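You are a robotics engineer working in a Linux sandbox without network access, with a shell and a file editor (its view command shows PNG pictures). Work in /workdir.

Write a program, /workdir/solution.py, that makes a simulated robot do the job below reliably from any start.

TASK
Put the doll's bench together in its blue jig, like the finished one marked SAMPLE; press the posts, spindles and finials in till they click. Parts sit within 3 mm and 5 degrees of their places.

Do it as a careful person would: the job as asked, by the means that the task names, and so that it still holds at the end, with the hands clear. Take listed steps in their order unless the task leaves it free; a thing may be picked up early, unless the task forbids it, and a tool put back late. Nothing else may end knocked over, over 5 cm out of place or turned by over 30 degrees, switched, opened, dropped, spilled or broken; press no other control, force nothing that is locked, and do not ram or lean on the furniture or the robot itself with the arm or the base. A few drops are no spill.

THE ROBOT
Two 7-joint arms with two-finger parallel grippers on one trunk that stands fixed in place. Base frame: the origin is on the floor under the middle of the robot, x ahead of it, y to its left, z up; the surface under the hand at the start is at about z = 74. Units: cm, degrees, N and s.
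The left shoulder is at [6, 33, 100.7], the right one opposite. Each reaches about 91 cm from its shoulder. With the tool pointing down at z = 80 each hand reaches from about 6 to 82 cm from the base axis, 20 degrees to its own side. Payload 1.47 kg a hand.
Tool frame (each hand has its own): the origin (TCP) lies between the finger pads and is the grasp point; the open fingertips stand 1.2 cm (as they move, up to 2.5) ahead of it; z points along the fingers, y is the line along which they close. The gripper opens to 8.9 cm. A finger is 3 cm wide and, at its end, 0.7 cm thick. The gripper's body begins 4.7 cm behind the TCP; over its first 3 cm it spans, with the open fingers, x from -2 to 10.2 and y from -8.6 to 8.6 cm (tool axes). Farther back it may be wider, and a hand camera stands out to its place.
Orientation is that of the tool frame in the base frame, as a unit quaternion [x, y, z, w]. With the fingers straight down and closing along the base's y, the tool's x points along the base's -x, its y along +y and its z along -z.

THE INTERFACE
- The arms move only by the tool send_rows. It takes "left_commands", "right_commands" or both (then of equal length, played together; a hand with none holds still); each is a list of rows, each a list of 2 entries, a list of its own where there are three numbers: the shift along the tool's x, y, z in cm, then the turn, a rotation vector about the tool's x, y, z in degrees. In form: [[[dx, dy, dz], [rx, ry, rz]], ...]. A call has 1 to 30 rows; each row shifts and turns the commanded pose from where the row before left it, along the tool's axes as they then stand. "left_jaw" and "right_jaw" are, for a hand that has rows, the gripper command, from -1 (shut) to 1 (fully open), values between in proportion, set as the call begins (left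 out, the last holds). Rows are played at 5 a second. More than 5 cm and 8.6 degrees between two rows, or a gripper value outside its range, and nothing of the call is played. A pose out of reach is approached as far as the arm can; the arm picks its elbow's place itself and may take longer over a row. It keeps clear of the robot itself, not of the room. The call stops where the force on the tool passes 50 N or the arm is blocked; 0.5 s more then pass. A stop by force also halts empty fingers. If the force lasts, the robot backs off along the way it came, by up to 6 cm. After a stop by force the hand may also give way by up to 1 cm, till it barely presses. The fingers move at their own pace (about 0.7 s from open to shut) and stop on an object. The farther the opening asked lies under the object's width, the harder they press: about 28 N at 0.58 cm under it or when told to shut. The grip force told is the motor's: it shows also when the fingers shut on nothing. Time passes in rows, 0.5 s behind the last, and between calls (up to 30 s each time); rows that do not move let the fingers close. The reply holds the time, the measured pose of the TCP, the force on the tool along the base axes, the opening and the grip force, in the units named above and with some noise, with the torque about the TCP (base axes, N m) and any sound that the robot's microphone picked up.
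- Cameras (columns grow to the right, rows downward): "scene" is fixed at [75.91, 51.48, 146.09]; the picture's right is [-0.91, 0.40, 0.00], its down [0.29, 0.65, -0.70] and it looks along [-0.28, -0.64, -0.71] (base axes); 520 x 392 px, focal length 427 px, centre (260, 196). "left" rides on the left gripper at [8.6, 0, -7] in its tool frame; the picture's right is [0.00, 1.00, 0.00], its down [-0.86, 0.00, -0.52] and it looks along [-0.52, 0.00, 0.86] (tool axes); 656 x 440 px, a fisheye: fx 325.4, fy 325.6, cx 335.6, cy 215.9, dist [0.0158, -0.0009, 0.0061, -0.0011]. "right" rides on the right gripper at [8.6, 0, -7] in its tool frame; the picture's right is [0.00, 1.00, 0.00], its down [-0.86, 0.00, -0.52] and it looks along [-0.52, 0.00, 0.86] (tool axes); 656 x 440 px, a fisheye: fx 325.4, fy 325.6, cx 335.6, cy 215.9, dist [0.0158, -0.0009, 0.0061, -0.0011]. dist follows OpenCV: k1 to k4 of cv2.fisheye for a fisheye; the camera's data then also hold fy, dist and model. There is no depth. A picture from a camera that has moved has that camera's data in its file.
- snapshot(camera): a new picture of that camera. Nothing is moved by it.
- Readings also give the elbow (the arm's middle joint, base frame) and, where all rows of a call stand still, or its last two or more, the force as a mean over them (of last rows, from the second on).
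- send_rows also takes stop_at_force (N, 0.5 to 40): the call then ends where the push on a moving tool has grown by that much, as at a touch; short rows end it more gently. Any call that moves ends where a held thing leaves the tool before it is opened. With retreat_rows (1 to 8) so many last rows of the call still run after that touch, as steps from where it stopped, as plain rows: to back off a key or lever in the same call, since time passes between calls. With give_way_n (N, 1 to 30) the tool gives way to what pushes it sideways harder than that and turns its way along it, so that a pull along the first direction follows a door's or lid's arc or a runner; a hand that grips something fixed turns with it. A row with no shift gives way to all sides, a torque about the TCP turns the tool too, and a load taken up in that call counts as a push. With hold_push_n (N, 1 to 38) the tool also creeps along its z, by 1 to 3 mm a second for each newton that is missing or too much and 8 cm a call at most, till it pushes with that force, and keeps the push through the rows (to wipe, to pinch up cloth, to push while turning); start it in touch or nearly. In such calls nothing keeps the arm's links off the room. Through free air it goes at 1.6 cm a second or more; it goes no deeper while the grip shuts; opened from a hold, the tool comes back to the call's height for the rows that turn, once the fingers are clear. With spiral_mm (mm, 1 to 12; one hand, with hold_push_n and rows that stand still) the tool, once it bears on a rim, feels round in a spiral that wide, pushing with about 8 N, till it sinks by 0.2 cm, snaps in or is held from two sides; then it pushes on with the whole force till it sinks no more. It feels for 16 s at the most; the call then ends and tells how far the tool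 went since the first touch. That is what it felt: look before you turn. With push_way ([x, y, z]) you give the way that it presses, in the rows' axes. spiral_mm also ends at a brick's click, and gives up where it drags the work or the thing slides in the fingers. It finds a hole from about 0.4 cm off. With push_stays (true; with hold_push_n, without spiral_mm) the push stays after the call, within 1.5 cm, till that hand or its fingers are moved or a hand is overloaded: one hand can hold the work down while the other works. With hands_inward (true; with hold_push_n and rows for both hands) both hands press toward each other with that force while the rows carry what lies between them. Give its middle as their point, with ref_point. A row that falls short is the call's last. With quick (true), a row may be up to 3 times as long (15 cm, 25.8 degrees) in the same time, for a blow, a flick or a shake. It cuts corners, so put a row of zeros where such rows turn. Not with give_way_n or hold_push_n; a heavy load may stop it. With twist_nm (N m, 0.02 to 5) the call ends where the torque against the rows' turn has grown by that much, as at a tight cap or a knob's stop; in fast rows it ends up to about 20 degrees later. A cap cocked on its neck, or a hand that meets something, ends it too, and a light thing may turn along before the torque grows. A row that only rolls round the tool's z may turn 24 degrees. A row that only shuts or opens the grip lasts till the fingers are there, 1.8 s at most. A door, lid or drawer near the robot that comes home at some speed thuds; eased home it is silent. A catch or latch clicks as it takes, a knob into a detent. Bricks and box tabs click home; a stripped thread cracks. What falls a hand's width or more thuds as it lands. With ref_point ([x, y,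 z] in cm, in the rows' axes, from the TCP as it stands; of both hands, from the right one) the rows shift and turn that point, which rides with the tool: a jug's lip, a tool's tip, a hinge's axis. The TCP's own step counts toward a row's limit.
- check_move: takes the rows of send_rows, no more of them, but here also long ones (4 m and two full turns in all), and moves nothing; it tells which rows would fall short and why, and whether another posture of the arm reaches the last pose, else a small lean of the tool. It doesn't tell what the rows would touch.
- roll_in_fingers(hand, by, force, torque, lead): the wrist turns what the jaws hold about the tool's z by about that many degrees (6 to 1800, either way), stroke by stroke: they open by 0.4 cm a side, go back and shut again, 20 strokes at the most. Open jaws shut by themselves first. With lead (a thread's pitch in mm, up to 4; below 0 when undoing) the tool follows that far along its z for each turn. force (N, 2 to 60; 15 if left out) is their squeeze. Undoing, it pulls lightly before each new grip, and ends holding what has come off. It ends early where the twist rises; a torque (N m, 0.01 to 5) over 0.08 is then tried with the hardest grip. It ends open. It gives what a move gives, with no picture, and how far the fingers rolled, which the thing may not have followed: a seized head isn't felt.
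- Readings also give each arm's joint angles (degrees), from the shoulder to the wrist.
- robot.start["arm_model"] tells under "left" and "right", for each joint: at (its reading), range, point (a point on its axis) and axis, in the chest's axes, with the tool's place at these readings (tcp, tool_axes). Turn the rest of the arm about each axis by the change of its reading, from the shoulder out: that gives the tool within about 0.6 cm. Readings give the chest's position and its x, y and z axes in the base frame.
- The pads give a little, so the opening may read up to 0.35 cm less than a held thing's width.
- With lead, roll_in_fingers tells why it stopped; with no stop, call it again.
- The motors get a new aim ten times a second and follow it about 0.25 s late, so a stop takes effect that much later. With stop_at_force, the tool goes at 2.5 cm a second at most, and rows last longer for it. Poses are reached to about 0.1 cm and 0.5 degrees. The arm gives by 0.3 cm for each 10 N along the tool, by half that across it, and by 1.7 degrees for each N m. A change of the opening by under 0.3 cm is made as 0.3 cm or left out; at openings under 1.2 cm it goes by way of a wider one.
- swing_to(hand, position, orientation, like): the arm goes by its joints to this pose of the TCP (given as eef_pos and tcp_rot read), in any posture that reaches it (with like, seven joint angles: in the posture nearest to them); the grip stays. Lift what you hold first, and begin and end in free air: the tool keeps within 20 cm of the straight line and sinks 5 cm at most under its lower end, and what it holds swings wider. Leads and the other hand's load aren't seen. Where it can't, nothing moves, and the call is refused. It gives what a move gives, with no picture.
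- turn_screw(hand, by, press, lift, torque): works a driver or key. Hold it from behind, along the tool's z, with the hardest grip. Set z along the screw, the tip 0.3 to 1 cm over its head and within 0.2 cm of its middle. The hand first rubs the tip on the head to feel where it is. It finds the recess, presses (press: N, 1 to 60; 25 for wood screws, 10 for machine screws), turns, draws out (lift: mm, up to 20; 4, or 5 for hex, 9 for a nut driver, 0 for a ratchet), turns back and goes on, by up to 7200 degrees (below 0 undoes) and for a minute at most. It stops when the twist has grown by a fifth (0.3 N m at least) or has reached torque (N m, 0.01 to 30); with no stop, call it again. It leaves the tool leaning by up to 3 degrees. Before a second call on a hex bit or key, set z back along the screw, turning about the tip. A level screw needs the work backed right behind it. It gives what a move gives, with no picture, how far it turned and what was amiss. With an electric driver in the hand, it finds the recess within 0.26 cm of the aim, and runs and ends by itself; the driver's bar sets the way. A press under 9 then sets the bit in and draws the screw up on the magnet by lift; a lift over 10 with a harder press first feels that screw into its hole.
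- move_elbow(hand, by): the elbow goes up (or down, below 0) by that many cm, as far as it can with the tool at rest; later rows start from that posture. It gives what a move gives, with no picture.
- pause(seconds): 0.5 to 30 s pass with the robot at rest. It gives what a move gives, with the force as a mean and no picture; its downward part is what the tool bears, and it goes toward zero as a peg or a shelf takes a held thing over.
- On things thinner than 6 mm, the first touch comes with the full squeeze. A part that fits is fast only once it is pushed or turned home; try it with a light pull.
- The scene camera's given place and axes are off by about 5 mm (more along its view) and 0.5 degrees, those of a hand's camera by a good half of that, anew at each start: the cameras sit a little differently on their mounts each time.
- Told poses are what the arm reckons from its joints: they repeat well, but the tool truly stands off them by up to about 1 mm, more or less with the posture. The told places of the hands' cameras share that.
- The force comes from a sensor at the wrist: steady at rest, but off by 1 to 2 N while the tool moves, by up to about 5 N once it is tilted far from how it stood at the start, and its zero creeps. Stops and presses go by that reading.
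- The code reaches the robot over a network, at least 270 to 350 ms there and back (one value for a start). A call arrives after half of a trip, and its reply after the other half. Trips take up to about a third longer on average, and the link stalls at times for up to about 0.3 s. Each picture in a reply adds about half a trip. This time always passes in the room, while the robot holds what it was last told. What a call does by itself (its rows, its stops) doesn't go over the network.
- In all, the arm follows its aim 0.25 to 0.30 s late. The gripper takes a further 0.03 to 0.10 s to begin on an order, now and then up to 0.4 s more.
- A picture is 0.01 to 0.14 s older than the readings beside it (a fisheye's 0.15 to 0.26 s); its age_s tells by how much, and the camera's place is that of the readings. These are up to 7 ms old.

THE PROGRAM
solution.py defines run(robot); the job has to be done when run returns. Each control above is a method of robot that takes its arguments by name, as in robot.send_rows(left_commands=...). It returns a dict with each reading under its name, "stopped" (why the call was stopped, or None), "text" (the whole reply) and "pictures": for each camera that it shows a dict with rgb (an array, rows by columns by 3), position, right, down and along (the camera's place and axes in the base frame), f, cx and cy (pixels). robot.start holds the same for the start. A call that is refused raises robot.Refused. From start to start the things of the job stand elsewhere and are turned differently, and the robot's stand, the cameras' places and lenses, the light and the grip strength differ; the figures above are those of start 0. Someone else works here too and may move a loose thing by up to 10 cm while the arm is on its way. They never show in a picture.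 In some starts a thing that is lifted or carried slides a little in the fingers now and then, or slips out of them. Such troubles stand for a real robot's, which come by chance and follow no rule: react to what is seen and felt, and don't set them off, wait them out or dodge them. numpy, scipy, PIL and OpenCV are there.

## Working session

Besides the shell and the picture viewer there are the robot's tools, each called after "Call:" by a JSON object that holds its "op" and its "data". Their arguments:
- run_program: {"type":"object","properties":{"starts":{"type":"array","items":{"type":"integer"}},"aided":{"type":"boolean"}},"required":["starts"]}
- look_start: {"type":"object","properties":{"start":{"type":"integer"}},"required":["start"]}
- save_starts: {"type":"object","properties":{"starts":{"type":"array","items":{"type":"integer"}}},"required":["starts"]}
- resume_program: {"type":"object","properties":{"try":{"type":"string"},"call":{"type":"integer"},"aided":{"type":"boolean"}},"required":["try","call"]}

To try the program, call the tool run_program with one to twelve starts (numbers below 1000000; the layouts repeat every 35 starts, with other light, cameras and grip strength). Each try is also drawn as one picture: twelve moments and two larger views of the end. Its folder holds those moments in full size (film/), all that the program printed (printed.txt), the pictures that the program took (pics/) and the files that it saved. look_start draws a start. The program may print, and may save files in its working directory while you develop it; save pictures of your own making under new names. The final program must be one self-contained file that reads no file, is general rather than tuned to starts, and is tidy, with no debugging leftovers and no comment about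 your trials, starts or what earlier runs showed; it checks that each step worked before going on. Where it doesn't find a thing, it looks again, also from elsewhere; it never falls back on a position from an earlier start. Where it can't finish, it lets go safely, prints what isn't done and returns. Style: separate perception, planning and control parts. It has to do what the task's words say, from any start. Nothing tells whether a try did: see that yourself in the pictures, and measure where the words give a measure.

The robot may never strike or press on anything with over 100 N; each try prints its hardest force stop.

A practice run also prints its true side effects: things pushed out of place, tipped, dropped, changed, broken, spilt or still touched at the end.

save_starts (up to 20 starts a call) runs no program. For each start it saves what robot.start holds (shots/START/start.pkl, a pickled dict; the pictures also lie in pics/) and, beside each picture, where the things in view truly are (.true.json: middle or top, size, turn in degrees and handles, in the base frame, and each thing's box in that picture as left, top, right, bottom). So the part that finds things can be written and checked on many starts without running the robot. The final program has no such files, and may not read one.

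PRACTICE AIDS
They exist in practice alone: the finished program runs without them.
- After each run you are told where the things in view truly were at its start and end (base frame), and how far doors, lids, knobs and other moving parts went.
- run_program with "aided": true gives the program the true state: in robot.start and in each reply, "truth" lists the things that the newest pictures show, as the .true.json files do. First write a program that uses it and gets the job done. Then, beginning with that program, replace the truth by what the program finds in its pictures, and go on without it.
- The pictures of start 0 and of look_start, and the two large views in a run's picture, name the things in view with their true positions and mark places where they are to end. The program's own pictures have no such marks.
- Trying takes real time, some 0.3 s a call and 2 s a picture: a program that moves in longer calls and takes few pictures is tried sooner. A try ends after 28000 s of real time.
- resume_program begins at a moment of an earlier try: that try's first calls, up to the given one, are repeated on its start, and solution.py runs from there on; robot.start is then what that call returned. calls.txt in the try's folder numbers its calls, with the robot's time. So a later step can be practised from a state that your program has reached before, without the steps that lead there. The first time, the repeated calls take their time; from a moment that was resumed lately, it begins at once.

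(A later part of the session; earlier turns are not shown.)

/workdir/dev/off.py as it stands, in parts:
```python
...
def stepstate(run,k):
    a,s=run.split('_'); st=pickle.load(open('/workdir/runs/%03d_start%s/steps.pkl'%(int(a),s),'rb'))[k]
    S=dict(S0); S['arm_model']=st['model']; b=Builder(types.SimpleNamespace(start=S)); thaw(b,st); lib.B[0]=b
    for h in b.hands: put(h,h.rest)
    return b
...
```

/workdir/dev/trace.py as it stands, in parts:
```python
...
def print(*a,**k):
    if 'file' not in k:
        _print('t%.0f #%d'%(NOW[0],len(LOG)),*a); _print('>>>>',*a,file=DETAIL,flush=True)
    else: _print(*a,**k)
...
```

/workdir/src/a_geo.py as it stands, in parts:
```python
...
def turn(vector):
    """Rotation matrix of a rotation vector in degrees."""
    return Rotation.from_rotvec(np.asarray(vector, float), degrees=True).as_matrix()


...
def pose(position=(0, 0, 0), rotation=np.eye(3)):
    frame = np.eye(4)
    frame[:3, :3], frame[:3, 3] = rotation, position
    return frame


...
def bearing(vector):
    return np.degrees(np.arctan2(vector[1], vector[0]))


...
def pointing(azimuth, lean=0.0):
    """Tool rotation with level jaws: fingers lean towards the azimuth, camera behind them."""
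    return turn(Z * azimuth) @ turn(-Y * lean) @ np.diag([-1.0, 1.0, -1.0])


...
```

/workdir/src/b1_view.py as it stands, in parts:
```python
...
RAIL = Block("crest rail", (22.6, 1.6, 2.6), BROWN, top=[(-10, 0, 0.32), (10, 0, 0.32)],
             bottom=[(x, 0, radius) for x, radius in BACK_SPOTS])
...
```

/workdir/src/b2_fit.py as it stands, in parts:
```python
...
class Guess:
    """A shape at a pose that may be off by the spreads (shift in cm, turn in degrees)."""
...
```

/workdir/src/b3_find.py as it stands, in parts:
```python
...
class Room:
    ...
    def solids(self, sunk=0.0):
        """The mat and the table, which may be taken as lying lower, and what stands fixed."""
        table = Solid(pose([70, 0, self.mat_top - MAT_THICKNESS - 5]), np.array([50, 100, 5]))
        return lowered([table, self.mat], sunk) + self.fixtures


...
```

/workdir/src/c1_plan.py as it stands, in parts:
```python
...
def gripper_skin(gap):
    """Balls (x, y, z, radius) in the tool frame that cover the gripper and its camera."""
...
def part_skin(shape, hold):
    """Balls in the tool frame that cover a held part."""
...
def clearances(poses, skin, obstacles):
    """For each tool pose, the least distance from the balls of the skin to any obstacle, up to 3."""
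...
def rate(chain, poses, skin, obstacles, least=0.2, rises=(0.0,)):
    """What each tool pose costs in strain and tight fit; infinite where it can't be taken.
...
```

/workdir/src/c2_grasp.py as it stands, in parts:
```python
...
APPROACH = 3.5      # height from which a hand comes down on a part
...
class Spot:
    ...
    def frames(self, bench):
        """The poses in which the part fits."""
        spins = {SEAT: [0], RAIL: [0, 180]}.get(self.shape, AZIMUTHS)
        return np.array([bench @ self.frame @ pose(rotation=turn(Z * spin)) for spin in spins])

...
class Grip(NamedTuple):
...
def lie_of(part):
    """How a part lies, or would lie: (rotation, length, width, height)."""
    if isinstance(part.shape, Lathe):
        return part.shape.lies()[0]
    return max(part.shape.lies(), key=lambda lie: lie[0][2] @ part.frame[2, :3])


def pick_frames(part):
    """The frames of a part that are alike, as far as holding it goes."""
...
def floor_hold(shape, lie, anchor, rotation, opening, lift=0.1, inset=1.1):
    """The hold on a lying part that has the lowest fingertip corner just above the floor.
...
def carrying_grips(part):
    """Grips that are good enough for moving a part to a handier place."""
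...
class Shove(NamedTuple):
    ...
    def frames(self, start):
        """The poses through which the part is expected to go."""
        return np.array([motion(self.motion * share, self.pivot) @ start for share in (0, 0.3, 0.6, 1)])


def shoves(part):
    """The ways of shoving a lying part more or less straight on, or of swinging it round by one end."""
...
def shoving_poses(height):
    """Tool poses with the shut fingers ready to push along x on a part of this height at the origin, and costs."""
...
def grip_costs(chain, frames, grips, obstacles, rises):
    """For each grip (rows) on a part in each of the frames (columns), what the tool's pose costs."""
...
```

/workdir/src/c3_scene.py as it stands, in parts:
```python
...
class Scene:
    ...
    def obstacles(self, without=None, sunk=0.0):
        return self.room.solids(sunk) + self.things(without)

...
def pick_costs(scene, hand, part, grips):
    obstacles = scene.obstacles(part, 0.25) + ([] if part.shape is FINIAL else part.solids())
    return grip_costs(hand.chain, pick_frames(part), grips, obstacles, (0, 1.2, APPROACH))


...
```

```bash
cd /workdir && cat src/e1_look.py; grep -n "def lies" -A8 src/b1_view.py; grep -n "def overturned" -A6 src/*.py;  grep -n "def stands" -A6 src/*.py; grep -n "^RAIL\|^SEAT" -A3 src/b1_view.py
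```

```text
# ======================================================================================
# The job: looking
# ======================================================================================

SURVEY = [(48, 42), (48, 24), (48, 7), (74, 7), (94, 12), (74, 24), (74, 42)]   # on each hand's own side
FROM_AFAR = (0, 15, 30, 45, 60), (22, 28, 35, 42)                       # tilts and distances
ALL_THINGS = Solid(pose([60, 0, 70]), np.array([60, 90, 22]))           # before they have been seen


class Lookout:
    """Takes the pictures that are needed, and keeps the scene true to them."""

    def __init__(self, hands, scene):
        self.hands, self.scene = hands, scene
        self.sweeps = 0
        self.uncalibrated = list(hands)
        self.watching = False       # whether the free hand stands where it sees the other's work

    def obstacles(self):
        return self.scene.obstacles() if self.scene.room else [ALL_THINGS, FAR_SIDE]

    def go_see(self, hand, target, tilts, distances, preference, obstacles, blockers=()):
        """Takes the camera to a good place for seeing the target; False if there is none."""
        if not hand.load:
            hand.prepare(FULL_OPENING, obstacles)
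        poses, solids = viewpoints(target, tilts, distances), [*obstacles, *blockers]
        rays = sight_lines(poses, target)[1][:, 0]
        costs = rate(hand.chain, poses, np.vstack([hand.skin(), gripper_skin(0)]), solids + hand.other.solids(), 2.0)
        costs += preference(poses, unit(rays)) + norm(rays) / 10 + turn_angles(poses, hand.pose) / 150
        return hand.visit(poses, costs, obstacles, False) is not None

    def views_around(self, hand, target, count, tilts, distances):
        """Views of the target from sides that differ, from farther off if it doesn't show otherwise."""
        views, stops, obstacles = [], [], self.obstacles()
        blockers = [solid for solid in obstacles if solid.distances(target) > 0.3]

        def novelty(poses, _):
            turned = np.min([np.full(len(poses), 120)] + [turn_angles(poses, stop) for stop in stops], 0)
            return np.where(in_sight(poses, hand.gap, target[None], blockers), -turned / 20, np.inf)

        for _ in range(count):
            if any(self.go_see(hand, target, *places, novelty, obstacles) for places in ((tilts, distances), FROM_AFAR)):
                views.append(hand.look())
                stops.append(hand.pose)
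        return views

    def sweep(self, hand):
        """Views of the hand's side of the table, from other places at each survey."""
        views, shift = [], 4 * heading(137 * self.sweeps) * (self.sweeps > 0)
        for x, y in SURVEY:
            if self.go_see(hand, shift + [x, y * hand.outward, TABLE_TOP + 1], (0, 12, 24, 38), (32, 37),
                           lambda _, rays: 5 * np.linalg.norm(rays[:, :2], axis=1),
                           [ALL_THINGS, *self.obstacles()]):
                views.append(hand.look())
                views[-1].blockers += hand.held().solids(0.5) if hand.load else []
        hand.stand_aside([ALL_THINGS, *self.obstacles()])
        if views and hand in self.uncalibrated:
            balance(views)
        return views

    def survey(self, hands):
        """Finds the jig anew and, given both hands, the loose parts; it sweeps again if any is missing."""
        scene, views = self.scene, []
        wanted = Counter(spot.shape for spot in SPOTS if spot not in scene.placed)
        wanted.subtract(hand.load.shape for hand in self.hands if hand.load)
        for _ in range(2):
            TAG[0] = "survey"
            views += [view for hand in hands for view in self.sweep(hand)]
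            self.sweeps += 1
            height = scene.bench[2, 3] if scene.room else TABLE_TOP + MAT_THICKNESS + JIG.half[2]
            bench = find_bench(Overview(views), scene.assembly(without=scene.doubtful), height, scene.bench)
            if bench is None:
                raise Setback("the jig was not found")
            scene.bench = bench.frame
            if len(hands) < 2:
                break
            if self.uncalibrated:
                self.map_room(bench, views, wanted)
                self.calibrate(bench)
                self.map_room(bench, views, wanted)
            else:
                overview = Overview(views, bench.solids() + scene.room.fixtures)
                scene.loose = find_parts(overview, scene.room, wanted, scene.loose)
            NOTE("survey", self)
            if len(scene.loose) == sum(wanted.values()):
                break

    def map_room(self, jig, views, wanted):
        """Finds the things that stay where they are, and the loose parts among them."""
        room = find_room(Overview(views), jig, Group([(spot.shape, spot.frame) for spot in SPOTS]))
        if room is None:
            raise Setback("the mat was not found")
        overview = Overview(views, jig.solids() + room.fixtures)
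        parts = find_parts(overview, room, wanted, self.scene.loose)
        room.fixtures += find_racks(overview, room, parts)
        self.scene.bench, self.scene.room, self.scene.loose = jig.frame, room, parts

    def calibrate(self, bench):
        TAG[0] = "calib"
        for hand in list(self.uncalibrated):
            views = self.views_around(hand, place(bench.frame, JIG.half * Z), 5, (10, 25, 45), (21,))
            hand.park(self.obstacles())
            if not calibrate(bench, views):
                hand.camera.mount = pose()
                raise Setback(f"the {hand.side} camera's views of the jig don't agree")
            self.uncalibrated.remove(hand)

    def refit(self, part, rivals, views, widely=False):
        """Corrects a loose part by the best of the rival guesses, or if need be by a search of the views."""
        others = self.scene.room.fixtures + self.scene.things(part)
        best = best_of(rivals, views, others)
        if widely and not best.borne_out(0.6):
            found = find_parts(Overview(views, others), self.scene.room, Counter([part.shape]))
            best = found[0] if found and found[0].borne_out(0.7) else best
        NOTE("refit", part, best)
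        if not best.borne_out(0.48):
            raise Setback(f"the {part.shape.name} is no longer where it was seen")
        part.frame = best.frame
        self.scene.room.uphold(part)

    def study(self, hand, part):
        """Finds from near by just how a part lies, if the hand's camera can get to see it."""
        TAG[0] = "study"
        reach = (15, 19) if part.shape is FINIAL else (19, 24)
        views = self.views_around(hand, part.middle, 2 + overturned(part), (15, 35, 50), reach)
        if not views:
            return
        along = part.frame[:3, :3] @ lie_of(part)[0][0]
        rivals = list(lying_guesses(part.shape, part.middle, bearing(along), self.scene.room.floor))
        middle = part.shape.middle
        for flip in (0, 180) if isinstance(part.shape, Lathe) else (0,):
            frame = part.frame @ pose(middle, turn(Y * flip)) @ pose(-middle)
            rivals.append(Guess(part.shape, frame, 0.3, 3, pivot=middle))
        self.refit(part, rivals, views, widely=True)

    def recheck(self, hand, part):
        """Makes sure, from just above a part, that it is still there, and corrects its place."""
        TAG[0] = "recheck"
        twist = 0.7 if stands(part) else [0.3, 0.3, 12 / np.linalg.norm(part.solids()[0].half) ** 0.5 / 4]
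        guess = Guess(part.shape, part.frame, [0.2, 0.2, 0.04], twist, pivot=part.shape.middle)
        self.refit(part, [guess], [hand.look()])

    def follow(self, hand):
        """Where the other hand's load is, by a picture from this one."""
        TAG[0] = "follow"
        held = hand.other.held()
        seen = best_of([Guess(held.shape, held.frame, 0.3, 2, pivot=hand.other.load.grip.hold[:3, 3])], [hand.look()])
        NOTE("refit", held, seen)
        return seen if seen.support > 0.6 and seen.seen > 40 else held

    def watch(self, hand, spot):
        """Has the free hand look at the other's work from the side."""
        part = Guess(spot.shape, shifted(hand.held().frame, (0.3 - HOVER) * Z))
        target = place(part.frame, spot.mating_points().mean(0))
        sight = unit(target - place(hand.pose, CAMERA_PLACE))

        def preference(poses, rays):
            return (3 * np.abs(rays @ sight) - 1.5 * rays[:, 2]
                    + sight_costs(self.scene, spot, part, poses, FULL_OPENING, hand.solids(False)))

        distances = (16, 20, 25, 31, 38) if isinstance(spot.shape, Lathe) else (22, 28, 35)
        self.watching = self.go_see(hand.other, target, (30, 45, 60, 75, 85), distances, preference,
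                                    self.obstacles(), lowered(hand.solids(), HOVER + spot.depth))
        NOTE("watch", self, hand, target)

    def look_at_work(self, hand):
        return [hand.look(), hand.other.look()] if self.watching else [hand.look()]

    def compare(self, spot, rivals, views):
        """The best of the guesses at a part near its spot; the bench is corrected along with it."""
        scene = self.scene
        level = pose(scene.bench[:3, 3], turn(Z * bearing(scene.bench[:3, 0])))
        base = Guess(scene.assembly(spot.base, spot), level, 0.25, [0.4, 0.4, 0.7], pivot=spot.frame[2, 3] * Z)
        others = scene.assembly(set(STAGES) - set(spot.base), spot).solids(level)
        hidden = others + rivals[0].solids(0.25)
        fit([base], views[:1], hidden)
        views = views[:1] + [view for view in views[1:] if register(view, base, (0.25, 0.5), hidden)]
        part = best_of(rivals, views, others + base.solids(), 0.08)
        fit([base, part], views, others)
        NOTE("compare", base, part, rivals, views, spot)
        if base.support < 0.5:
            raise Setback("the bench was not seen where it had been")
        scene.bench = base.frame
        return part

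    def measure(self, hand, spot):
        """Finds how the load sits in the fingers; the tool's pose with the load home, or None."""
        TAG[0] = "measure"
        held, grip = hand.held(), hand.load.grip
        rivals = [Guess(held.shape, held.frame, [shift, 0.06, shift], [0.8, twist, 0.8],
                        hand.pose[:3, :3], place(grip.hold, 1.5 * Z))
                  for shift, twist in ((0.2, 1.5), (0.7, 7))]
        part = self.compare(spot, rivals, self.look_at_work(hand))
        moved = norm(place(part.frame, spot.mating_points()) - place(held.frame, spot.mating_points()))
        if not part.borne_out(0.45 if moved.max() < 0.15 else 0.57):
            return None
        hand.load = hand.load._replace(grip=grip._replace(hold=inverse(part.frame) @ hand.pose))
        return spot.nearest(self.scene.bench, part.frame) @ hand.load.grip.hold

    def judge(self, views):
        """Settles whether the doubtful part sits in its spot; False if it isn't made out at all."""
        scene, spot = self.scene, self.scene.doubtful
        frame = scene.bench @ spot.frame
        rivals = [Guess(spot.shape, shifted(frame, Z * up), shift, twist)
                  for up, shift, twist in ((0.2 * spot.clicks, 0.1, 1), (spot.depth, 0.4, 4))]
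        part = self.compare(spot, rivals, views)
        if not part.borne_out(0.5):
            return False
        home = spot.nearest(scene.bench, part.frame)
        misses = place(part.frame, spot.mating_points()) - place(home, spot.mating_points())
        if (np.abs(misses) > [0.25, 0.25, 0.25 + 0.25 * spot.clicks]).any() or distance(part.frame, home)[1] > 5:
            scene.unplace(spot)
            scene.loose.append(part)
        scene.doubtful = None
        return True

    def inspect(self):
        """Looks at the doubtful part from several sides."""
        TAG[0] = "inspect"
        scene, spot = self.scene, self.scene.doubtful
        target = place(scene.bench @ spot.frame, spot.shape.middle)
        hand = max(self.hands, key=lambda own: own.outward * target[1])
        hand.other.park(self.obstacles())
        views = self.views_around(hand, target, 3, (45, 60, 75), (20, 26))
        if not views:
            raise Setback(f"the {spot.shape.name} can't be seen from near by")
        if not self.judge(views):
            scene.unplace(spot)
            raise Setback(f"the {spot.shape.name} did not stay in its place")
133:    def lies(self):
134-        """The ways in which it may lie along x: (rotation, length, width, height)."""
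135-        span, width, height = 2 * self.half
136-        ways = [(turn(Z * yaw) @ turn(X * roll), span, width, height)
137-                for roll in (0, 180) for yaw in ((0, 180) if self.top[:, 1].sum() else (0,))]
138-        return ways + [(turn(X * roll), span, height, width) for roll in (90, -90) if height > width]
139-
140-    def edges(self, eye):
141-        found = []
--
174:    def lies(self):
175-        return [(turn(Z * yaw) @ turn(Y * 90), self.length, 2 * self.radius, 2 * self.radius)
176-                for yaw in (0, 180)]
177-
178-    def radius_at(self, heights):
179-        return np.interp(heights, *self.profile.T, left=0, right=0)
180-
181-    def edges(self, eye):
182-        corners = np.vstack([[0, 0], self.profile, [self.length, 0]])
src/b3_find.py:184:def overturned(part):
src/b3_find.py-185-    return isinstance(part.shape, Block) and part.frame[2, 2] < 0.7
src/b3_find.py-186-
src/b3_find.py-187-
src/b3_find.py-188-def best_of(guesses, views, blockers=(), lead=0.0):
src/b3_find.py-189-    """Fits rival guesses; returns the one best borne out, the first having a lead in support."""
src/b3_find.py-190-    guesses = list(guesses)
--
src/d_ctl.py:25:    def overturned(self):
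src/d_ctl.py-26-        return overturned(Guess(self.shape, pose(rotation=self.lie[0])))
src/d_ctl.py-27-
src/d_ctl.py-28-
src/d_ctl.py-29-class Hand:
src/d_ctl.py-30-    """One arm with its gripper and camera."""
src/d_ctl.py-31-
src/b3_find.py:180:def stands(part):
src/b3_find.py-181-    return isinstance(part.shape, Lathe) and part.frame[2, 2] > 0.7
src/b3_find.py-182-
src/b3_find.py-183-
src/b3_find.py-184-def overturned(part):
src/b3_find.py-185-    return isinstance(part.shape, Block) and part.frame[2, 2] < 0.7
src/b3_find.py-186-
229:SEAT = Block("seat", (23, 5.8, 1.6), BROWN, top=[(x, 1.9, radius) for x, radius in BACK_SPOTS],
230-             bottom=[(x, y, 0.41) for x, y in LEG_SPOTS])
231:RAIL = Block("crest rail", (22.6, 1.6, 2.6), BROWN, top=[(-10, 0, 0.32), (10, 0, 0.32)],
232-             bottom=[(x, 0, radius) for x, radius in BACK_SPOTS])
233-LEG = Lathe("leg", [
234-    (0, 0.41), (0.19, 0.59), (3.28, 0.6), (3.29, 0.65), (3.49, 0.75), (3.81, 0.59), (5.0, 0.75),
```

```bash
cd /workdir && cat src/d_ctl.py; cat dev/t13.py; cat dev/t41.py | head -150
```

```text
# ======================================================================================
# Control
# ======================================================================================

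FULL_OPENING = 8.9
OUT_OF_REACH = "out of reach"       # told of a row that falls short, which may end the call


class Setback(Exception):
    """A step did not work out, and may be tried again after a new look."""


class NoWay(Setback):
    """No free path was found for a hand."""


class Load(NamedTuple):
    """What a hand holds."""
    shape: object
    grip: Grip
    lie: tuple          # how it is to lie, should it be put down
    spot: Spot          # None if it is only being moved

    @property
    def overturned(self):
        return overturned(Guess(self.shape, pose(rotation=self.lie[0])))


class Hand:
    """One arm with its gripper and camera."""

    def __init__(self, robot, side):
        start = robot.start
        self.robot, self.side = robot, side
        self.chain = Chain(start["arm_model"][side], np.array(start["chest position"]),
                           start["chest axes"])
        self.camera = Camera()
        self.other = None           # the other hand
        self.load = None
        self.clicked = False
        self.outward = np.sign(self.chain.shoulder[1])
        self.rest = pose(self.chain.shoulder + [50, 22 * self.outward, 0], pointing(150 * self.outward))
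        self._read(start)
        self.aim = self.pose        # the commanded pose, from which the next row counts

    def _read(self, reply):
        def reading(name):
            return np.array(reply[f"{self.side}_{name}"], float)
        self.pose = pose(reading("eef_pos"), Rotation.from_quat(reading("tcp_rot")).as_matrix())
        self.joints = np.radians(reading("joint angles"))
        self.gap = float(reading("finger_gap"))
        self.force = reading("contact_force")
        self.clicked |= any(sound in str(reply.get("heard")) for sound in ("snap", "click"))

    def _send(self, path, gap, options):
        """Plays at most 30 poses as rows; returns why the call was stopped, or None."""
        frames = [self.aim] + path
        steps = [inverse(a) @ b for a, b in zip(frames, path)]
        rows = [[s[:3, 3].round(5).tolist(), turn_vector(s[:3, :3]).round(5).tolist()] for s in steps]
        if gap is not None:
            options = {**options, f"{self.side}_jaw": float(np.clip(2 * gap / FULL_OPENING - 1, -1, 1))}
        reply = self.robot.send_rows(**{f"{self.side}_commands": rows}, **options)
        self._read(reply)
        stopped = reply["stopped"]
        self.aim = path[-1]
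        if stopped and "row's line" in stopped:
            fine = [p for a, b in zip(frames, path) for p in [a] + between(a, b, 0.02)]
            self.aim = min(fine, key=lambda p: np.linalg.norm(p[:3, 3] - self.pose[:3, 3]))
        elif stopped or OUT_OF_REACH in reply["text"] and not self.is_at(self.aim, 2):
            self.aim, stopped = self.pose, stopped or OUT_OF_REACH
        TRACE(self, reply, path, options)
        if self.load and ("held thing left" in str(stopped) or self.gap < 0.45):
            name, self.load = self.load.shape.name, None
            raise Setback(f"the {name} slipped out of the fingers")
        return stopped

    def play(self, path, gap=None, **options):
        for first in range(0, len(path), 30):
            stopped = self._send(path[first:first + 30], gap, options)
            if stopped:
                return stopped
        return None

    def is_at(self, frame, leeway=1.0):
        return (np.array(distance(self.pose, frame)) < np.array([0.35, 1.3]) * leeway).all()

    def go(self, path, exact=True):
        """Follows a path through free air; if exact, it makes sure of having arrived."""
        goal = path[-1]
        stopped = self.play(path + [goal])
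        if not stopped and not self.is_at(goal):
            stopped = self.play([goal] * 3)
        if stopped in (None, OUT_OF_REACH) and not self.is_at(goal) and self.is_at(goal, 6):
            self.aim = self.pose
            stopped = self.play(between(self.pose, goal, 1.0) + [goal] * 2)
        if stopped not in (None, OUT_OF_REACH):
            raise Setback(f"the {self.side} hand was stopped: {stopped}")
        if not self.is_at(goal, 1.5):
            self.aim = self.pose
            if exact:
                raise Setback(f"the {self.side} hand fell short of its aim")

    def line(self, goal, step=4.5):
        self.go(between(self.aim, goal, step))

    def touch(self, goal, force, step=0.4):
        """Moves straight to the goal, but no farther than to a touch; True if it touched."""
        return self.play(between(self.aim, goal, step), stop_at_force=force) not in (None, OUT_OF_REACH)

    def rise(self, height):
        self.line(shifted(self.aim, Z * height), 1.2)

    def settle(self, goal, points):
        """Comes down to the goal, again and again till the points (tool frame) are truly there."""
        aim = goal
        for _ in range(5):
            above = shifted(aim, 1.2 * Z)
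            if self.play(between(self.aim, above, 1.0, 4) + between(above, aim, 0.25) + [aim]):
                raise Setback(f"the {self.side} hand was stopped over the hole")
            misses = (place(goal, points) - place(self.pose, points)) * [1, 1, 0]
            if np.linalg.norm(misses, axis=1).max() < 0.045:
                break
            aim = shifted(aim, misses.mean(0))
            if len(points) > 1:
                aim[:3, :3] = goal[:3, :3] @ self.pose[:3, :3].T @ aim[:3, :3]

    def push(self, most):
        """Pushes straight down by steps, till something clicks or the force has grown by so much."""
        tip = fingertip(0) * Z
        spot, unloaded = place(self.pose, tip), self.force[2]
        for _ in range(16):
            drift = (place(self.pose, tip) - spot) * [1, 1, 0]
            goal = shifted(self.aim, -0.45 * Z - np.clip(0.7 * drift, -0.15, 0.15))
            stopped = self.play(between(self.aim, goal, 0.25) + [goal] * 2)
            NOTE("push", self.force - Z * unloaded, place(self.pose, tip) - spot, self.clicked)
            if stopped or self.clicked or self.force[2] - unloaded > most or place(self.pose, tip)[2] < spot[2] - 0.9:
                break

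    def bear_down(self, force):
        """Pushes downward with this force until the hand is moved again."""
        self.play([self.aim] * 8, hold_push_n=force, push_way=(-self.aim[2, :3]).tolist(), push_stays=True)
        self.aim = self.pose

    def grip(self, gap):
        if gap == 0 or abs(gap - self.gap) > 0.3:
            self.play([self.aim], gap)

    def prepare(self, gap, obstacles):
        """Sets the opening of the empty fingers, at the rest if they have no room for that here."""
        swept = np.vstack([gripper_skin(opening) for opening in np.linspace(self.gap, gap, 6)])
        if abs(gap - self.gap) > 0.3 and clearances([self.pose], swept, obstacles + self.other.solids()) < 0.5:
            self.park(obstacles)
        self.grip(gap)

    def take(self, load):
        """Shuts the fingers on a part, and makes sure by their gap that they have it."""
        self.grip(0)
        if not min(load.grip.width, grip_width(load.shape)) - 0.4 < self.gap < load.grip.width + 0.4:
            self.grip(load.grip.opening)
            raise Setback(f"the fingers did not shut on the {load.shape.name} as they should")
        self.load = load

    def release(self):
        opening, self.load = self.load.grip.opening, None
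        self.play([self.aim], opening + 0.2)

    def held(self):
        """Where the load is taken to be."""
        return Guess(self.load.shape, self.pose @ inverse(self.load.grip.hold))

    def look(self):
        """A new picture from this hand's camera."""
        picture = self.robot.snapshot(camera=self.side)["pictures"][self.side]
        KEEP(self, picture, None)
        return View(picture, self.camera, finger_solids(self.pose, self.gap) + self.other.solids(False))

    def swing(self, goal, joints):
        """Goes to the pose by the joints, into the posture nearest to the given one."""
        self._read(self.robot.swing_to(
            hand=self.side, position=goal[:3, 3].tolist(), like=np.degrees(joints).tolist(),
            orientation=Rotation.from_matrix(goal[:3, :3]).as_quat().tolist()))
        self.aim = goal if self.is_at(goal) else self.pose

    def solids(self, with_load=True):
        load = self.held().solids() if self.load and with_load else []
        return arm_solids(self.chain, self.joints, self.pose, self.gap) + load

    def skin(self):
        load = [part_skin(self.load.shape, self.load.grip.hold)] if self.load else []
        return np.vstack([gripper_skin(self.gap), *load])

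    def visit(self, poses, costs, obstacles, exact=True):
        """Goes to the cheapest of the poses to which there is a way; returns its index, or None."""
        for k in cheapest(costs, 6):
            path = find_route(self.chain, self.joints, self.aim, poses[k], self.skin(),
                              obstacles + self.other.solids())
            if path is not None:
                self.go(path or [poses[k]], exact)
                return k
        return None

    def travel(self, goal, obstacles):
        """Goes to the pose round the obstacles and the other arm, if need be by way of its rest."""
        if self.visit([goal], [0], obstacles) is None:
            self.park(obstacles)
            if self.visit([goal], [0], obstacles) is None:
                raise NoWay(f"no way was found for the {self.side} hand")

    def stand_aside(self, obstacles):
        """Gets out of the other hand's way; a load is kept low and well over the table."""
        if self.load:
            poses = np.array([pose([x, 34 * self.outward, z], turn(Z * azimuth) @ self.aim[:3, :3])
                              for x, z, azimuth in product((46, 56), (90, 97), AZIMUTHS)])
            costs = rate(self.chain, poses, self.skin(), obstacles, 2.5) + turn_angles(poses, self.aim) / 100
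            if self.visit(poses, costs + poses[:, 2, 3] / 10, obstacles, False) is not None:
                return
        self.park(obstacles)

    def get_clear(self, obstacles):
        """Goes aside, or else high above the work, without turning; False if it can't."""
        def moved_to(position):
            return self.chain.drawn_in(pose(position, self.aim[:3, :3]))

        aside = [moved_to(self.rest[:3, 3] + [x, 0, 6]) for x in (0, -12)]
        self.visit(aside, [0, 1], obstacles, False)
        if any(self.is_at(frame, 10) for frame in aside):
            return True
        if self.other.pose[1, 3] * self.other.outward < 30:
            return False
        self.touch(moved_to([*self.aim[:2, 3], self.rest[2, 3] + 12]), 12, 0.5)
        return self.pose[2, 3] > self.rest[2, 3] + 6

    def park(self, obstacles):
        """Goes to rest beside the work, with the elbow up and the wrist unwound."""
        joints = self.chain.postures([self.rest])[0][0]
        if not self.is_at(self.rest, 3):
            self.visit([self.rest], [0], obstacles, False)
        if not self.is_at(self.rest, 10):
            if not self.get_clear(obstacles):
                raise NoWay(f"the {self.side} hand found no way back")
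            self.swing(shifted(self.rest, 12 * Z), joints)
        if not self.is_at(self.rest, 3) or np.abs(self.joints - joints).max() > np.radians(40):
            self.swing(self.rest, joints)
from lib import *
import time,sys,types
st=start(0)
H=[Hand(types.SimpleNamespace(start=st),s) for s in ('left','right')]
H[0].other,H[1].other=H[1],H[0]
def scene_of(i):
    T=truth(i); sc=Scene(); j=[t for t in T if 'jig' in t['name']][0]; yaw=j['yaw']+180*(heading(j['yaw']+90)[0]<0)
    sc.bench=pose(j['centre'],turn(Z*yaw)); l=np.mean([t['centre'] for t in T if 'bench leg' in t['name']],0)
    rk=lambda x,y,n:Solid(pose([x,y,75.8]),np.array([1.2,n/2,0.8]))
    sc.room=Room(Solid(pose([l[0]+9.3,l[1]-25.4,73.5]),np.array([16.2,41.6,1.5])),[rk(l[0],l[1],16),rk(l[0]+13,l[1]+.4,8.5),rk(l[0]+13,l[1]-52,20),rk(l[0],l[1]-52,8.4)])
    for t in T:
        n=t['name']; c=np.array(t['centre'])
        if t['size'][2]>8: sc.loose.append(Guess({'leg':LEG,'post':POST,'spindle':SPINDLE}[n.split()[-1]],pose(c-4.45*Z)))
        elif 'finial' in n: sc.loose.append(next(lying_guesses(FINIAL,c,t['yaw']+(180 if c[2]>75 else 90),sc.room.floor)))
        elif 'jig' not in n: sc.loose.append(list(lying_guesses(SEAT if 'seat' in n else RAIL,c,t['yaw'],sc.room.floor))[2*(t['tilt']>60)])
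    return sc
def lean(T): return round(angle_between(T[:3,2],-Z))
def mv(sc,p):
    sc.loose=[x for x in sc.loose if x is not p.part]; p.hand.load=Load(p.part.shape,p.grip,lie_of(p.part),None); p.hand.gap=p.grip.width
    if p.hand.load.overturned:
        t=time.time(); pl=hand_over_plans(sc,p.hand); print('handover',p.hand.side,p.grip.hold[:3,3].round(1),len(pl),'t%.0f'%(time.time()-t))
        for c,f,g in pl[:3]: print('   %.1f'%c,show_pose(f),f[:3,0].round(2),(f@p.grip.hold)[:3,2].round(2),(f@g.hold)[:3,2].round(2),g.hold[:3,3].round(1))
        p.hand.load=p.hand.load._replace(lie=p.part.shape.lies()[0],grip=working_grips(p.part.shape)[0])
    P,c,F=put_down_poses(sc,p.hand); k=c.argmin(); sc.loose.append(Guess(p.part.shape,F[k]))
    return ' [mv %s%s %.0f l%d >%s %.0f]'%(p.part.shape.name[:2],p.hand.side[0].upper(),p.cost,lean(p.tool),F[k][:2,3].round(),c[k])
if __name__=='__main__':
 for i in eval(sys.argv[1]):
    sc=scene_of(i); out=''; t0=time.time()
    for shape,spots in STAGES.items():
        for n in range(3):
            p=hemmed_part(sc,H,shape); p=p and moving_pickup(sc,H,[p])
            if not p: break
            out+=' E'+mv(sc,p)
        for n in range(len(spots)+2):
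            todo=sc.open_spots(shape)
            if not todo: break
            parts=[p for p in sc.loose if p.shape is shape]
            if not parts: out+=' NONE'; break
            p=direct_pickup(sc,H,parts,todo)
            if p:
                if p.cost>7: out+=' %s%s%.0f'%(p.part.shape.name[:2],p.hand.side[0].upper(),p.cost)
                sc.loose=[x for x in sc.loose if x is not p.part]; sc.placed.append(p.spot)
                if p.spot.clicks:
                    pl=pressing_plans(sc,H,p.spot)
                    if not pl: out+=' NOPRESS'
                    elif lean(pl[0][2])>10: out+=' p%d'%lean(pl[0][2])
                continue
            p=moving_pickup(sc,H,parts)
            if not p: out+=' [STUCK %s]'%shape.name; break
            out+=mv(sc,p)
        for s in sc.open_spots(shape): sc.placed.append(s); out+=' !!'
        sc.loose=[x for x in sc.loose if x.shape is not shape]
    print(i,out,'t%.0f'%(time.time()-t0),flush=True)
"""Whole jobs on a kinematic stand-in, with noisy estimates, drops and moved parts. usage: t41.py first last [verbose]"""
from off import *
import sys,builtins,traceback
from t13 import scene_of
VERB=len(sys.argv)>3
if not VERB: lib.NOTE=lambda *a:None
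lib.TRACE=lambda *a:None
class Refused(Exception): pass
W=types.SimpleNamespace()
def _send(self,path,gap,options):
    j=self.joints
    for f in path: (j,),_=self.chain.descend(f[None],j[None],4)
    self.pose=self.aim=path[-1]; self.joints=j
    if gap is not None: self.gap=gap
Hand._send=_send; Hand.swing=lambda s,g,j:put(s,g); Hand.look=lambda s:(s.pose,s.gap)
def touch(self,goal,force,step=0.4):
    who=sys._getframe(1).f_code.co_name
    up={'put_down':1.0,'press':0.8,'hold_down':0.8,'lower':0.7}.get(who,0)
    self.play(between(self.aim,shifted(goal,up*Z),2)); return up>0
Hand.touch=touch
def take(self,load):
    self.gap=load.grip.width; self.load=load
    if sys._getframe(1).f_code.co_name=='pick': W.truth.remove(W.truth[nearest(self.held())]) if False else W.truth.pop(nearest(self.held()))
Hand.take=take
def push(self,most): self.clicked=True
Hand.push=push
def nearest(part): return min((k for k,t in enumerate(W.truth) if t.shape is part.shape),key=lambda k:norm(W.truth[k].middle-part.middle))
def noisy(t,s):
    r=W.r; return motion(np.r_[r.normal(0,s,3)*[1,1,1.1],np.radians(r.normal(0,s*(12 if t.shape is FINIAL else 3),3))],t.middle)@t.frame
def visible(part,views):
    s=W.b.scene; bl=s.room.fixtures+s.assembly().solids(s.bench)
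    pts=part.middle[None]+Z*0.6 if part.shape is FINIAL else place(part.frame,part_skin(part.shape,pose())[::3,:3])+0.6*Z
    return any(in_sight(p[None],g,pts,bl)[0]>0.15 for p,g in views)
def survey(self,hands):
    s=self.scene; self.sweeps+=1
    s.bench=shifted(W.bench,W.r.normal(0,0.04,3))
    if len(hands)==2: s.loose=[Guess(t.shape,noisy(t,0.09)) for t in W.truth]; [getattr(s.room,'uphold',lambda p:0)(p) for p in s.loose]
def refit(self,part,rivals,views,widely=False):
    t=W.truth[nearest(part)]
    if norm(t.middle-part.middle)>(8 if widely else 1) or not visible(t,views): raise Setback('the %s is no longer where it was seen %s'%(part.shape.name,'' if visible(t,views) else 'HIDDEN %s'%widely))
    part.frame=noisy(t,0.03); getattr(self.scene.room,'uphold',lambda p:0)(part)
def judge(self,views): self.scene.doubtful=None; return True
Lookout.survey=survey; Lookout.refit=refit; Lookout.judge=judge; Lookout.follow=lambda s,h:h.other.held()
def free_lie(shape,near,spread,other=None,lie=None):
    s=W.b.scene; obs=s.room.fixtures+s.assembly().solids(s.bench)+[x for t in W.truth if t is not other for x in t.solids()]
    for _ in range(500):
        p=near+heading(W.r.uniform(0,360))*W.r.uniform(0,spread)
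        G=list(lying_guesses(shape,p,W.r.uniform(0,360),s.room.floor)); g=G[W.r.integers(len(G)) if lie is None else lie]
        if 36<p[0]<82 and clearances([g.frame],part_skin(shape,pose()),obs)[0]>0.05: return g
def measure(self,hand,spot):
    if W.r.random()<W.drop*(3 if spot.shape is FINIAL else 1):
        g=free_lie(spot.shape,hand.held().middle,14)
        if g:
            W.truth.append(g); hand.load=None; hand.gap=0; W.fell=spot; W.log.append('[drop %s %s]'%(g.shape.name,g.middle.round(1))); raise Setback('slip')
    return spot.nearest(self.scene.bench,hand.held().frame)@hand.load.grip.hold
Lookout.measure=measure
_insert=Builder.insert
def insert(self,hand):
    try: _insert(self,hand)
    finally:
        if W.fell: self.scene.unplace(W.fell); W.fell=None
Builder.insert=insert
_put=Builder.put_down
def put_down_(self,hand): _put(self,hand); p=self.scene.loose[-1]; W.truth.append(Guess(p.shape,p.frame))
Builder.put_down=put_down_
_plans=lib.shoving_plans
def plans(scene,hands,part):
    P=_plans(scene,hands,part)
    if P:
        k=nearest(part); t=W.truth[k]; way=(P[0][3]-P[0][2])[:3,3]; tip=place(P[0][2],fingertip(0)*Z)
        o=min(shoves(t),key=lambda o:norm(o.way*(o.stroke+.6)-way)+0.3*norm(o.contact-tip)); W.pending=(k,o.frames(t.frame)[-1]); W.log.append('[shove]')
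    return P
lib.shoving_plans=plans
_withdraw=Builder.withdraw
def withdraw(self):
    if W.pending and sys._getframe(1).f_code.co_name=='shove':
        k,f=W.pending; t=Guess(W.truth[k].shape,f); along=f[:3,:3]@lie_of(t)[0][0]
        W.truth[k]=min(lying_guesses(t.shape,t.middle,bearing(along),self.scene.room.floor),key=lambda g:angle_between(g.frame[:3,2],f[:3,2])+angle_between(g.frame[:3,0],f[:3,0])*isinstance(t.shape,Block))
    W.pending=None; _withdraw(self)
Builder.withdraw=withdraw
_step=Builder.step
def step(self):
    W.steps+=1; lying=[k for k,t in enumerate(W.truth) if not stands(t)]
    if lying and W.r.random()<W.move:
        k=W.r.choice(lying); t=W.truth[k]; g=free_lie(t.shape,t.middle,10,t,0)
        if g: W.truth[k]=g; W.log.append('[move %s %s @%d]'%(g.shape.name,g.middle.round(1),len(self.scene.placed)))
    return _step(self)
Builder.step=step
def say(*a,**k):
    if 'file' in k: return builtins.print(*a,**k)
    if VERB: builtins.print('>>>>',*a)
    W.log.append(a[0].replace('Setback: ',''))
lib.print=say
def job(seed):
    r=W.r=np.random.default_rng(seed); i=seed%35; sc=scene_of(i)
    sample=pose([max(r.uniform(90,97),12+max(p.middle[0] for p in sc.loose)),r.uniform(-15,15),76.3],turn(-90*Z)); sc.room.fixtures[:0]=[Solid(sample@pose(m),np.array(h)) for m,h in SAMPLE_BOXES]
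    b=W.b=lib.B[0]=Builder(types.SimpleNamespace(start=start(i),Refused=Refused)); b.scene.__dict__.update(sc.__dict__); b.lookout.uncalibrated=[]
    for h in b.hands: put(h,h.rest)
    W.truth=sc.loose; W.bench=sc.bench; W.log=[]; W.fell=W.pending=None; W.steps=0; W.drop,W.move=(0,0) if seed<1000 else (0.035,0.02); t=time.time()
    try: b.work(); b.finish()
    except Exception: W.log.append('CRASH '+traceback.format_exc())
    from itertools import groupby
    L=['%s%s'%(k,' x%d'%n if n>1 else '') for k,g in groupby(W.log) for n in [len(list(g))] if k!='slip']
    print(seed,i,'OK ' if 'together' in L[-1] else 'FAIL','steps',W.steps,'t%.0f'%(time.time()-t),'; '.join(L[:-1] if 'together' in L[-1] else L),flush=True)
if __name__=='__main__':
    for seed in range(int(sys.argv[1]),int(sys.argv[2])): job(seed)
```

```bash
cd /workdir && cp -r src bak/src_33 && cat > dev/t51.py <<'E'
from off import *
import sys
b=stepstate('35_191',0); s=b.scene
part=[p for p in s.loose if p.shape is RAIL][0]
def fine(part):
    shape,lie,grips=part.shape,lie_of(part),[]
    _,length,across,height=lie; info=[]
    for off,lean,tilt in product(np.linspace(-0.42,0.42,15)*length,range(-50,51,10),(-18,-15,-12,-8,0,8,12,15,18)):
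        lift,play=0.1,0.7
        rotation=turn(X*tilt)@pointing(0,lean); cosine,sine=np.cos(np.radians(tilt)),abs(np.sin(np.radians(tilt)))
        unreached=lift+1.05*sine; width,top=across*cosine+(height-unreached)*sine,height
        opening=round(4*(width+play))/4; bite=top-lift-(opening/2+0.75+width/2)*sine
        cost=0.6/max(bite,0.01)+abs(lean)/40+abs(tilt)/15+1.2-play
        if bite>0.25:
            for own in (rotation,rotation@turn(Z*180)):
                grips.append(Grip(floor_hold(shape,lie,X*off+Z*unreached/2,own,opening,lift),width,opening,cost)); info.append((round(off,1),lean,tilt,round(bite,2)))
    return grips,info
h=b.hands[1]
def at(x,y,yaw): return Guess(RAIL,pose([x,y,74.78],turn(Z*yaw)@turn(X*-90)))
G,I=fine(at(84.1,-7.6,80)); C=carrying_grips(at(84.1,-7.6,80))
for x,y,yaw in ((84.1,-7.6,80),(84.5,-5.4,80),(84.8,-2.2,80),(84.1,-16.6,80),(84.8,-16.6,80),(84.8,-16.6,76),(84.1,-25,80),(84.1,-33,80),(84.8,-7.6,86),(85,-7.6,90),(83.5,-20,90),(83.5,-30,90),(84.6,2.5,80),(84.6,12,80)):
    part.frame=at(x,y,yaw).frame
    out=[]
    for h in b.hands:
        t=time.time(); c=pick_costs(s,h,part,G)[:,0]+[g.cost for g in G]; k=c.argmin()
        c2=pick_costs(s,h,part,C)[:,0]
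        out.append('%s n%d best %.1f %s coarse n%d'%(h.side,np.isfinite(c).sum(),c[k],I[k] if np.isfinite(c[k]) else '',np.isfinite(c2).sum()))
    print((x,y,yaw),out)
E
cd dev && OMP_NUM_THREADS=1 python3 t51.py 2>&1 | sed 's/np.float64//g' | cut -c1-200; grep -n "SHOVE" ../runs/035_start226/detail.txt | cut -c1-150;  grep -n "SHOVE" ../runs/035_start191/detail.txt | cut -c1-150
```

```text
(84.1, -7.6, 80) ['left n0 best inf  coarse n0', 'right n0 best inf  coarse n0']
(84.5, -5.4, 80) ['left n0 best inf  coarse n0', 'right n0 best inf  coarse n0']
(84.8, -2.2, 80) ['left n0 best inf  coarse n0', 'right n0 best inf  coarse n0']
(84.1, -16.6, 80) ['left n0 best inf  coarse n0', 'right n17 best 5.7 ((2.7), 30, -15, (0.49)) coarse n1']
(84.8, -16.6, 80) ['left n0 best inf  coarse n0', 'right n30 best 5.5 ((-1.4), 30, -15, (0.49)) coarse n3']
(84.8, -16.6, 76) ['left n0 best inf  coarse n0', 'right n37 best 5.2 ((0.0), 40, -12, (0.69)) coarse n4']
(84.1, -25, 80) ['left n0 best inf  coarse n0', 'right n45 best 5.3 ((2.7), 20, -15, (0.49)) coarse n3']
(84.1, -33, 80) ['left n0 best inf  coarse n0', 'right n71 best 4.4 ((-9.5), 0, -15, (0.49)) coarse n4']
(84.8, -7.6, 86) ['left n0 best inf  coarse n0', 'right n0 best inf  coarse n0']
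(85, -7.6, 90) ['left n0 best inf  coarse n0', 'right n0 best inf  coarse n0']
(83.5, -20, 90) ['left n0 best inf  coarse n0', 'right n0 best inf  coarse n0']
(83.5, -30, 90) ['left n0 best inf  coarse n0', 'right n0 best inf  coarse n0']
(84.6, 2.5, 80) ['left n0 best inf  coarse n0', 'right n0 best inf  coarse n0']
(84.6, 12, 80) ['left n0 best inf  coarse n0', 'right n0 best inf  coarse n0']
69:SHOVE crest rail [84.2 -7.6 74.8] right cost 28.3 lean 33 [ 81.9 -20.7  77.2] [0.5 3.1 0. ]
119:SHOVE crest rail [84.6 -5.4 74.8] right cost 28.5 lean 33 [ 82.7 -18.1  77.1] [-0.5  3.1  0. ]
168:SHOVE crest rail [84.9 -2.8 74.8] right cost 29.0 lean 42 [ 82.7 -16.2  77. ] [-1.   5.5  0. ]
217:SHOVE crest rail [84.7  1.8 74.9] right cost 27.5 lean 42 [ 83.3 -11.8  77.2] [-1.1  5.5  0. ]
268:SHOVE crest rail [85.1  6.3 74.8] right cost 27.6 lean 40 [83.2 -7.6 76.6] [-1.1  5.5  0. ]
319:SHOVE crest rail [85.3 10.9 74.8] left cost 28.1 lean 40 [87.3 24.9 76.6] [-1.5 -2.7  0. ]
507:SHOVE crest rail [84.8  8.7 74.8] right cost 28.1 lean 40 [82.6 -4.4 77.1] [-0.6  3.   0. ]
558:SHOVE crest rail [85.1 10.9 74.8] left cost 27.8 lean 40 [87.2 24.  77.1] [-1.5 -2.7  0. ]
608:SHOVE crest rail [84.6 10.8 74.8] left cost 27.7 lean 42 [85.6 24.  76.8] [-0.9 -5.5  0. ]
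660:SHOVE crest rail [84.   5.8 74.8] left cost 28.6 lean 42 [84.8 19.  76.8] [-0.4 -3.1  0. ]
709:SHOVE crest rail [83.9  3.3 74.9] left cost 27.6 lean 40 [84.3 16.7 76.6] [-0.4 -3.1  0. ]
759:SHOVE crest rail [83.6  0.8 74.8] right cost 28.4 lean 25 [ 82.3 -12.4  77.1] [0.4 3.1 0. ]
861:SHOVE crest rail [83.8  2.9 74.9] left cost 28.4 lean 56 [85.2 16.7 77. ] [-0.4 -3.1  0. ]
910:SHOVE crest rail [83.5  0.6 74.8] right cost 29.0 lean 52 [ 82.  -13.4  77. ] [0.4 3.1 0. ]
961:SHOVE crest rail [83.8  2.8 74.8] left cost 28.4 lean 42 [84.8 16.7 76.8] [-0.4 -3.1  0. ]
1010:SHOVE crest rail [83.4  0.2 74.8] left cost 25.6 lean 33 [85.  13.8 77. ] [-2.6 -4.9  0. ]
69:SHOVE crest rail [84.1 -7.6 74.8] right cost 28.2 lean 33 [ 81.9 -20.7  77.2] [0.5 3.1 0. ]
119:SHOVE crest rail [84.5 -5.4 74.8] right cost 28.1 lean 33 [ 82.3 -18.9  77. ] [-0.6  3.   0. ]
169:SHOVE crest rail [84.4 -4.9 74.8] right cost 28.2 lean 33 [ 82.6 -17.6  77.2] [-0.5  3.1  0. ]
218:SHOVE crest rail [84.8 -2.2 74.8] right cost 28.9 lean 42 [ 82.9 -16.5  76.8] [-1.   5.5  0. ]
267:SHOVE crest rail [84.6  2.5 74.8] left cost 27.9 lean 40 [85.4 15.9 76.6] [-0.8 -5.5  0. ]
316:SHOVE crest rail [83.9 -2.6 74.8] right cost 28.7 lean 33 [ 81.9 -15.8  77.1] [0.5 3.1 0. ]
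515:SHOVE crest rail [84.2 -0.3 74.8] left cost 28.0 lean 40 [84.8 13.2 76.6] [-0.4 -3.1  0. ]
567:SHOVE crest rail [83.7 -3.  74.8] left cost 28.7 lean 42 [84.3 10.5 77. ] [ 0.6 -3.   0. ]
619:SHOVE crest rail [83.7 -4.1 74.8] left cost 27.8 lean 40 [84.5  9.3 76.6] [-0.5 -3.1  0. ]
670:SHOVE crest rail [83.5 -6.6 74.8] right cost 26.0 lean 45 [85.9 -7.  77. ] [-3.1  0.5  0. ]
860:SHOVE crest rail [81.6 -6.4 75.9] right cost 14.7 lean 31 [ 84.4 -13.9  78.2] [-5.6  0.   0. ]
910:SHOVE crest rail [81.6 -6.8 75.9] right cost 14.9 lean 36 [ 84.6 -15.3  78.2] [-5.6  0.   0. ]
1092:SHOVE crest rail [81.8 -6.4 75.2] right cost 24.8 lean 33 [ 81.8 -19.7  77.6] [0.  5.6 0. ]
1263:SHOVE crest rail [81.8 -1.7 74.8] right cost 26.1 lean 52 [ 82.1 -15.8  76.9] [0.  3.1 0. ]
1677:SHOVE crest rail [81.9  0.5 75.4] left cost 17.6 lean 62 [81.1 15.  77.4] [ 3.3 -9.   0. ]
1728:SHOVE crest rail [82.5 -7.4 74.8] right cost 25.4 lean 33 [ 81.7 -20.7  77.1] [0.3 5.6 0. ]
```

```bash
cd /workdir && cat > dev/t52.py <<'E'
exec(open('t51.py').read().split('for x,y,yaw in')[0])
part.frame=at(84.1,-7.6,80).frame
scene,hands=s,b.hands
start, skin = pick_frames(part)[0], part_skin(part.shape, pose())
fixed = replace(scene, loose=list(filter(stands, scene.loose))).obstacles(sunk=0.45)
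others = scene.obstacles(part, 0.1)
for o in shoves(part):
    room=clearances(o.frames(start), skin, fixed)
    if room.min() <= min(room[0], 0) - 0.2: continue
    f=o.frames(start)[-1]
    n=[np.isfinite(grip_costs(h.chain,f[None],GG,scene.obstacles(part,0.25),(0,APPROACH))).sum() for GG in (G,C) for h in hands]
    if not sum(n): continue
    out=[]
    for hand in hands:
        poses, costs = shoving_poses(lie_of(part)[3])
        poses = pose(o.contact, turn(Z * bearing(o.way))) @ poses
        stroke = pose(o.way * (o.stroke + 0.6)) - pose()
        costs = costs + rate(hand.chain, poses, gripper_skin(0), others + part.solids(), 0.15, (0, 1.5, APPROACH))
        n0=np.isfinite(costs).sum()
        for share in (0.3, 0.6, 1):
            live = np.isfinite(costs)
            costs[live] += rate(hand.chain, poses[live] + share * stroke, gripper_skin(0), others, 0.15) / 3
        k=costs.argmin(); out.append('%s n%d>%d %.1f %s'%(hand.side,n0,np.isfinite(costs).sum(),costs[k],tp(poses[k]) if np.isfinite(costs[k]) else ''))
    print(o.way.round(2),o.stroke,o.contact.round(1),'->',f[:3,3].round(1),round(bearing(f[:3,0])),[int(x) for x in n],out)
E
cd dev && OMP_NUM_THREADS=1 python3 t52.py 2>&1 | sed 's/np.float64//g' | cut -c1-260
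```

```text
[0.5  0.87 0.  ] 2.5 [ 81.9 -19.1  74.8] -> [85.4 -5.4 74.8] 80 [0, 8, 0, 0] ['left n0>0 inf ', 'right n0>0 inf ']
[ 0.17 -0.98  0.  ] 2.5 [86.   4.  74.8] -> [ 84.5 -10.1  74.8] 80 [0, 7, 0, 0] ['left n52>26 5.4 [85.1  5.8 77. ] z[ 0.77 -0.13 -0.62] x[0.63 0.11 0.77]', 'right n0>0 inf ']
[ 0.17 -0.98  0.  ] 5 [86.   4.  74.8] -> [ 85.  -12.5  74.8] 80 [0, 19, 0, 0] ['left n52>3 7.9 [84.8  6.1 77. ] z[ 0.77 -0.13 -0.62] x[0.62 0.36 0.7 ]', 'right n0>0 inf ']
[ 0.17 -0.98  0.  ] 9 [86.   4.  74.8] -> [ 85.7 -16.5  74.8] 80 [0, 48, 0, 2] ['left n52>0 inf ', 'right n0>0 inf ']
[ 0.98 -0.17  0.  ] 9 [ 81.4 -15.2  74.8] -> [87.3 -7.2 74.8] 114 [1, 0, 0, 0] ['left n0>0 inf ', 'right n0>0 inf ']
```

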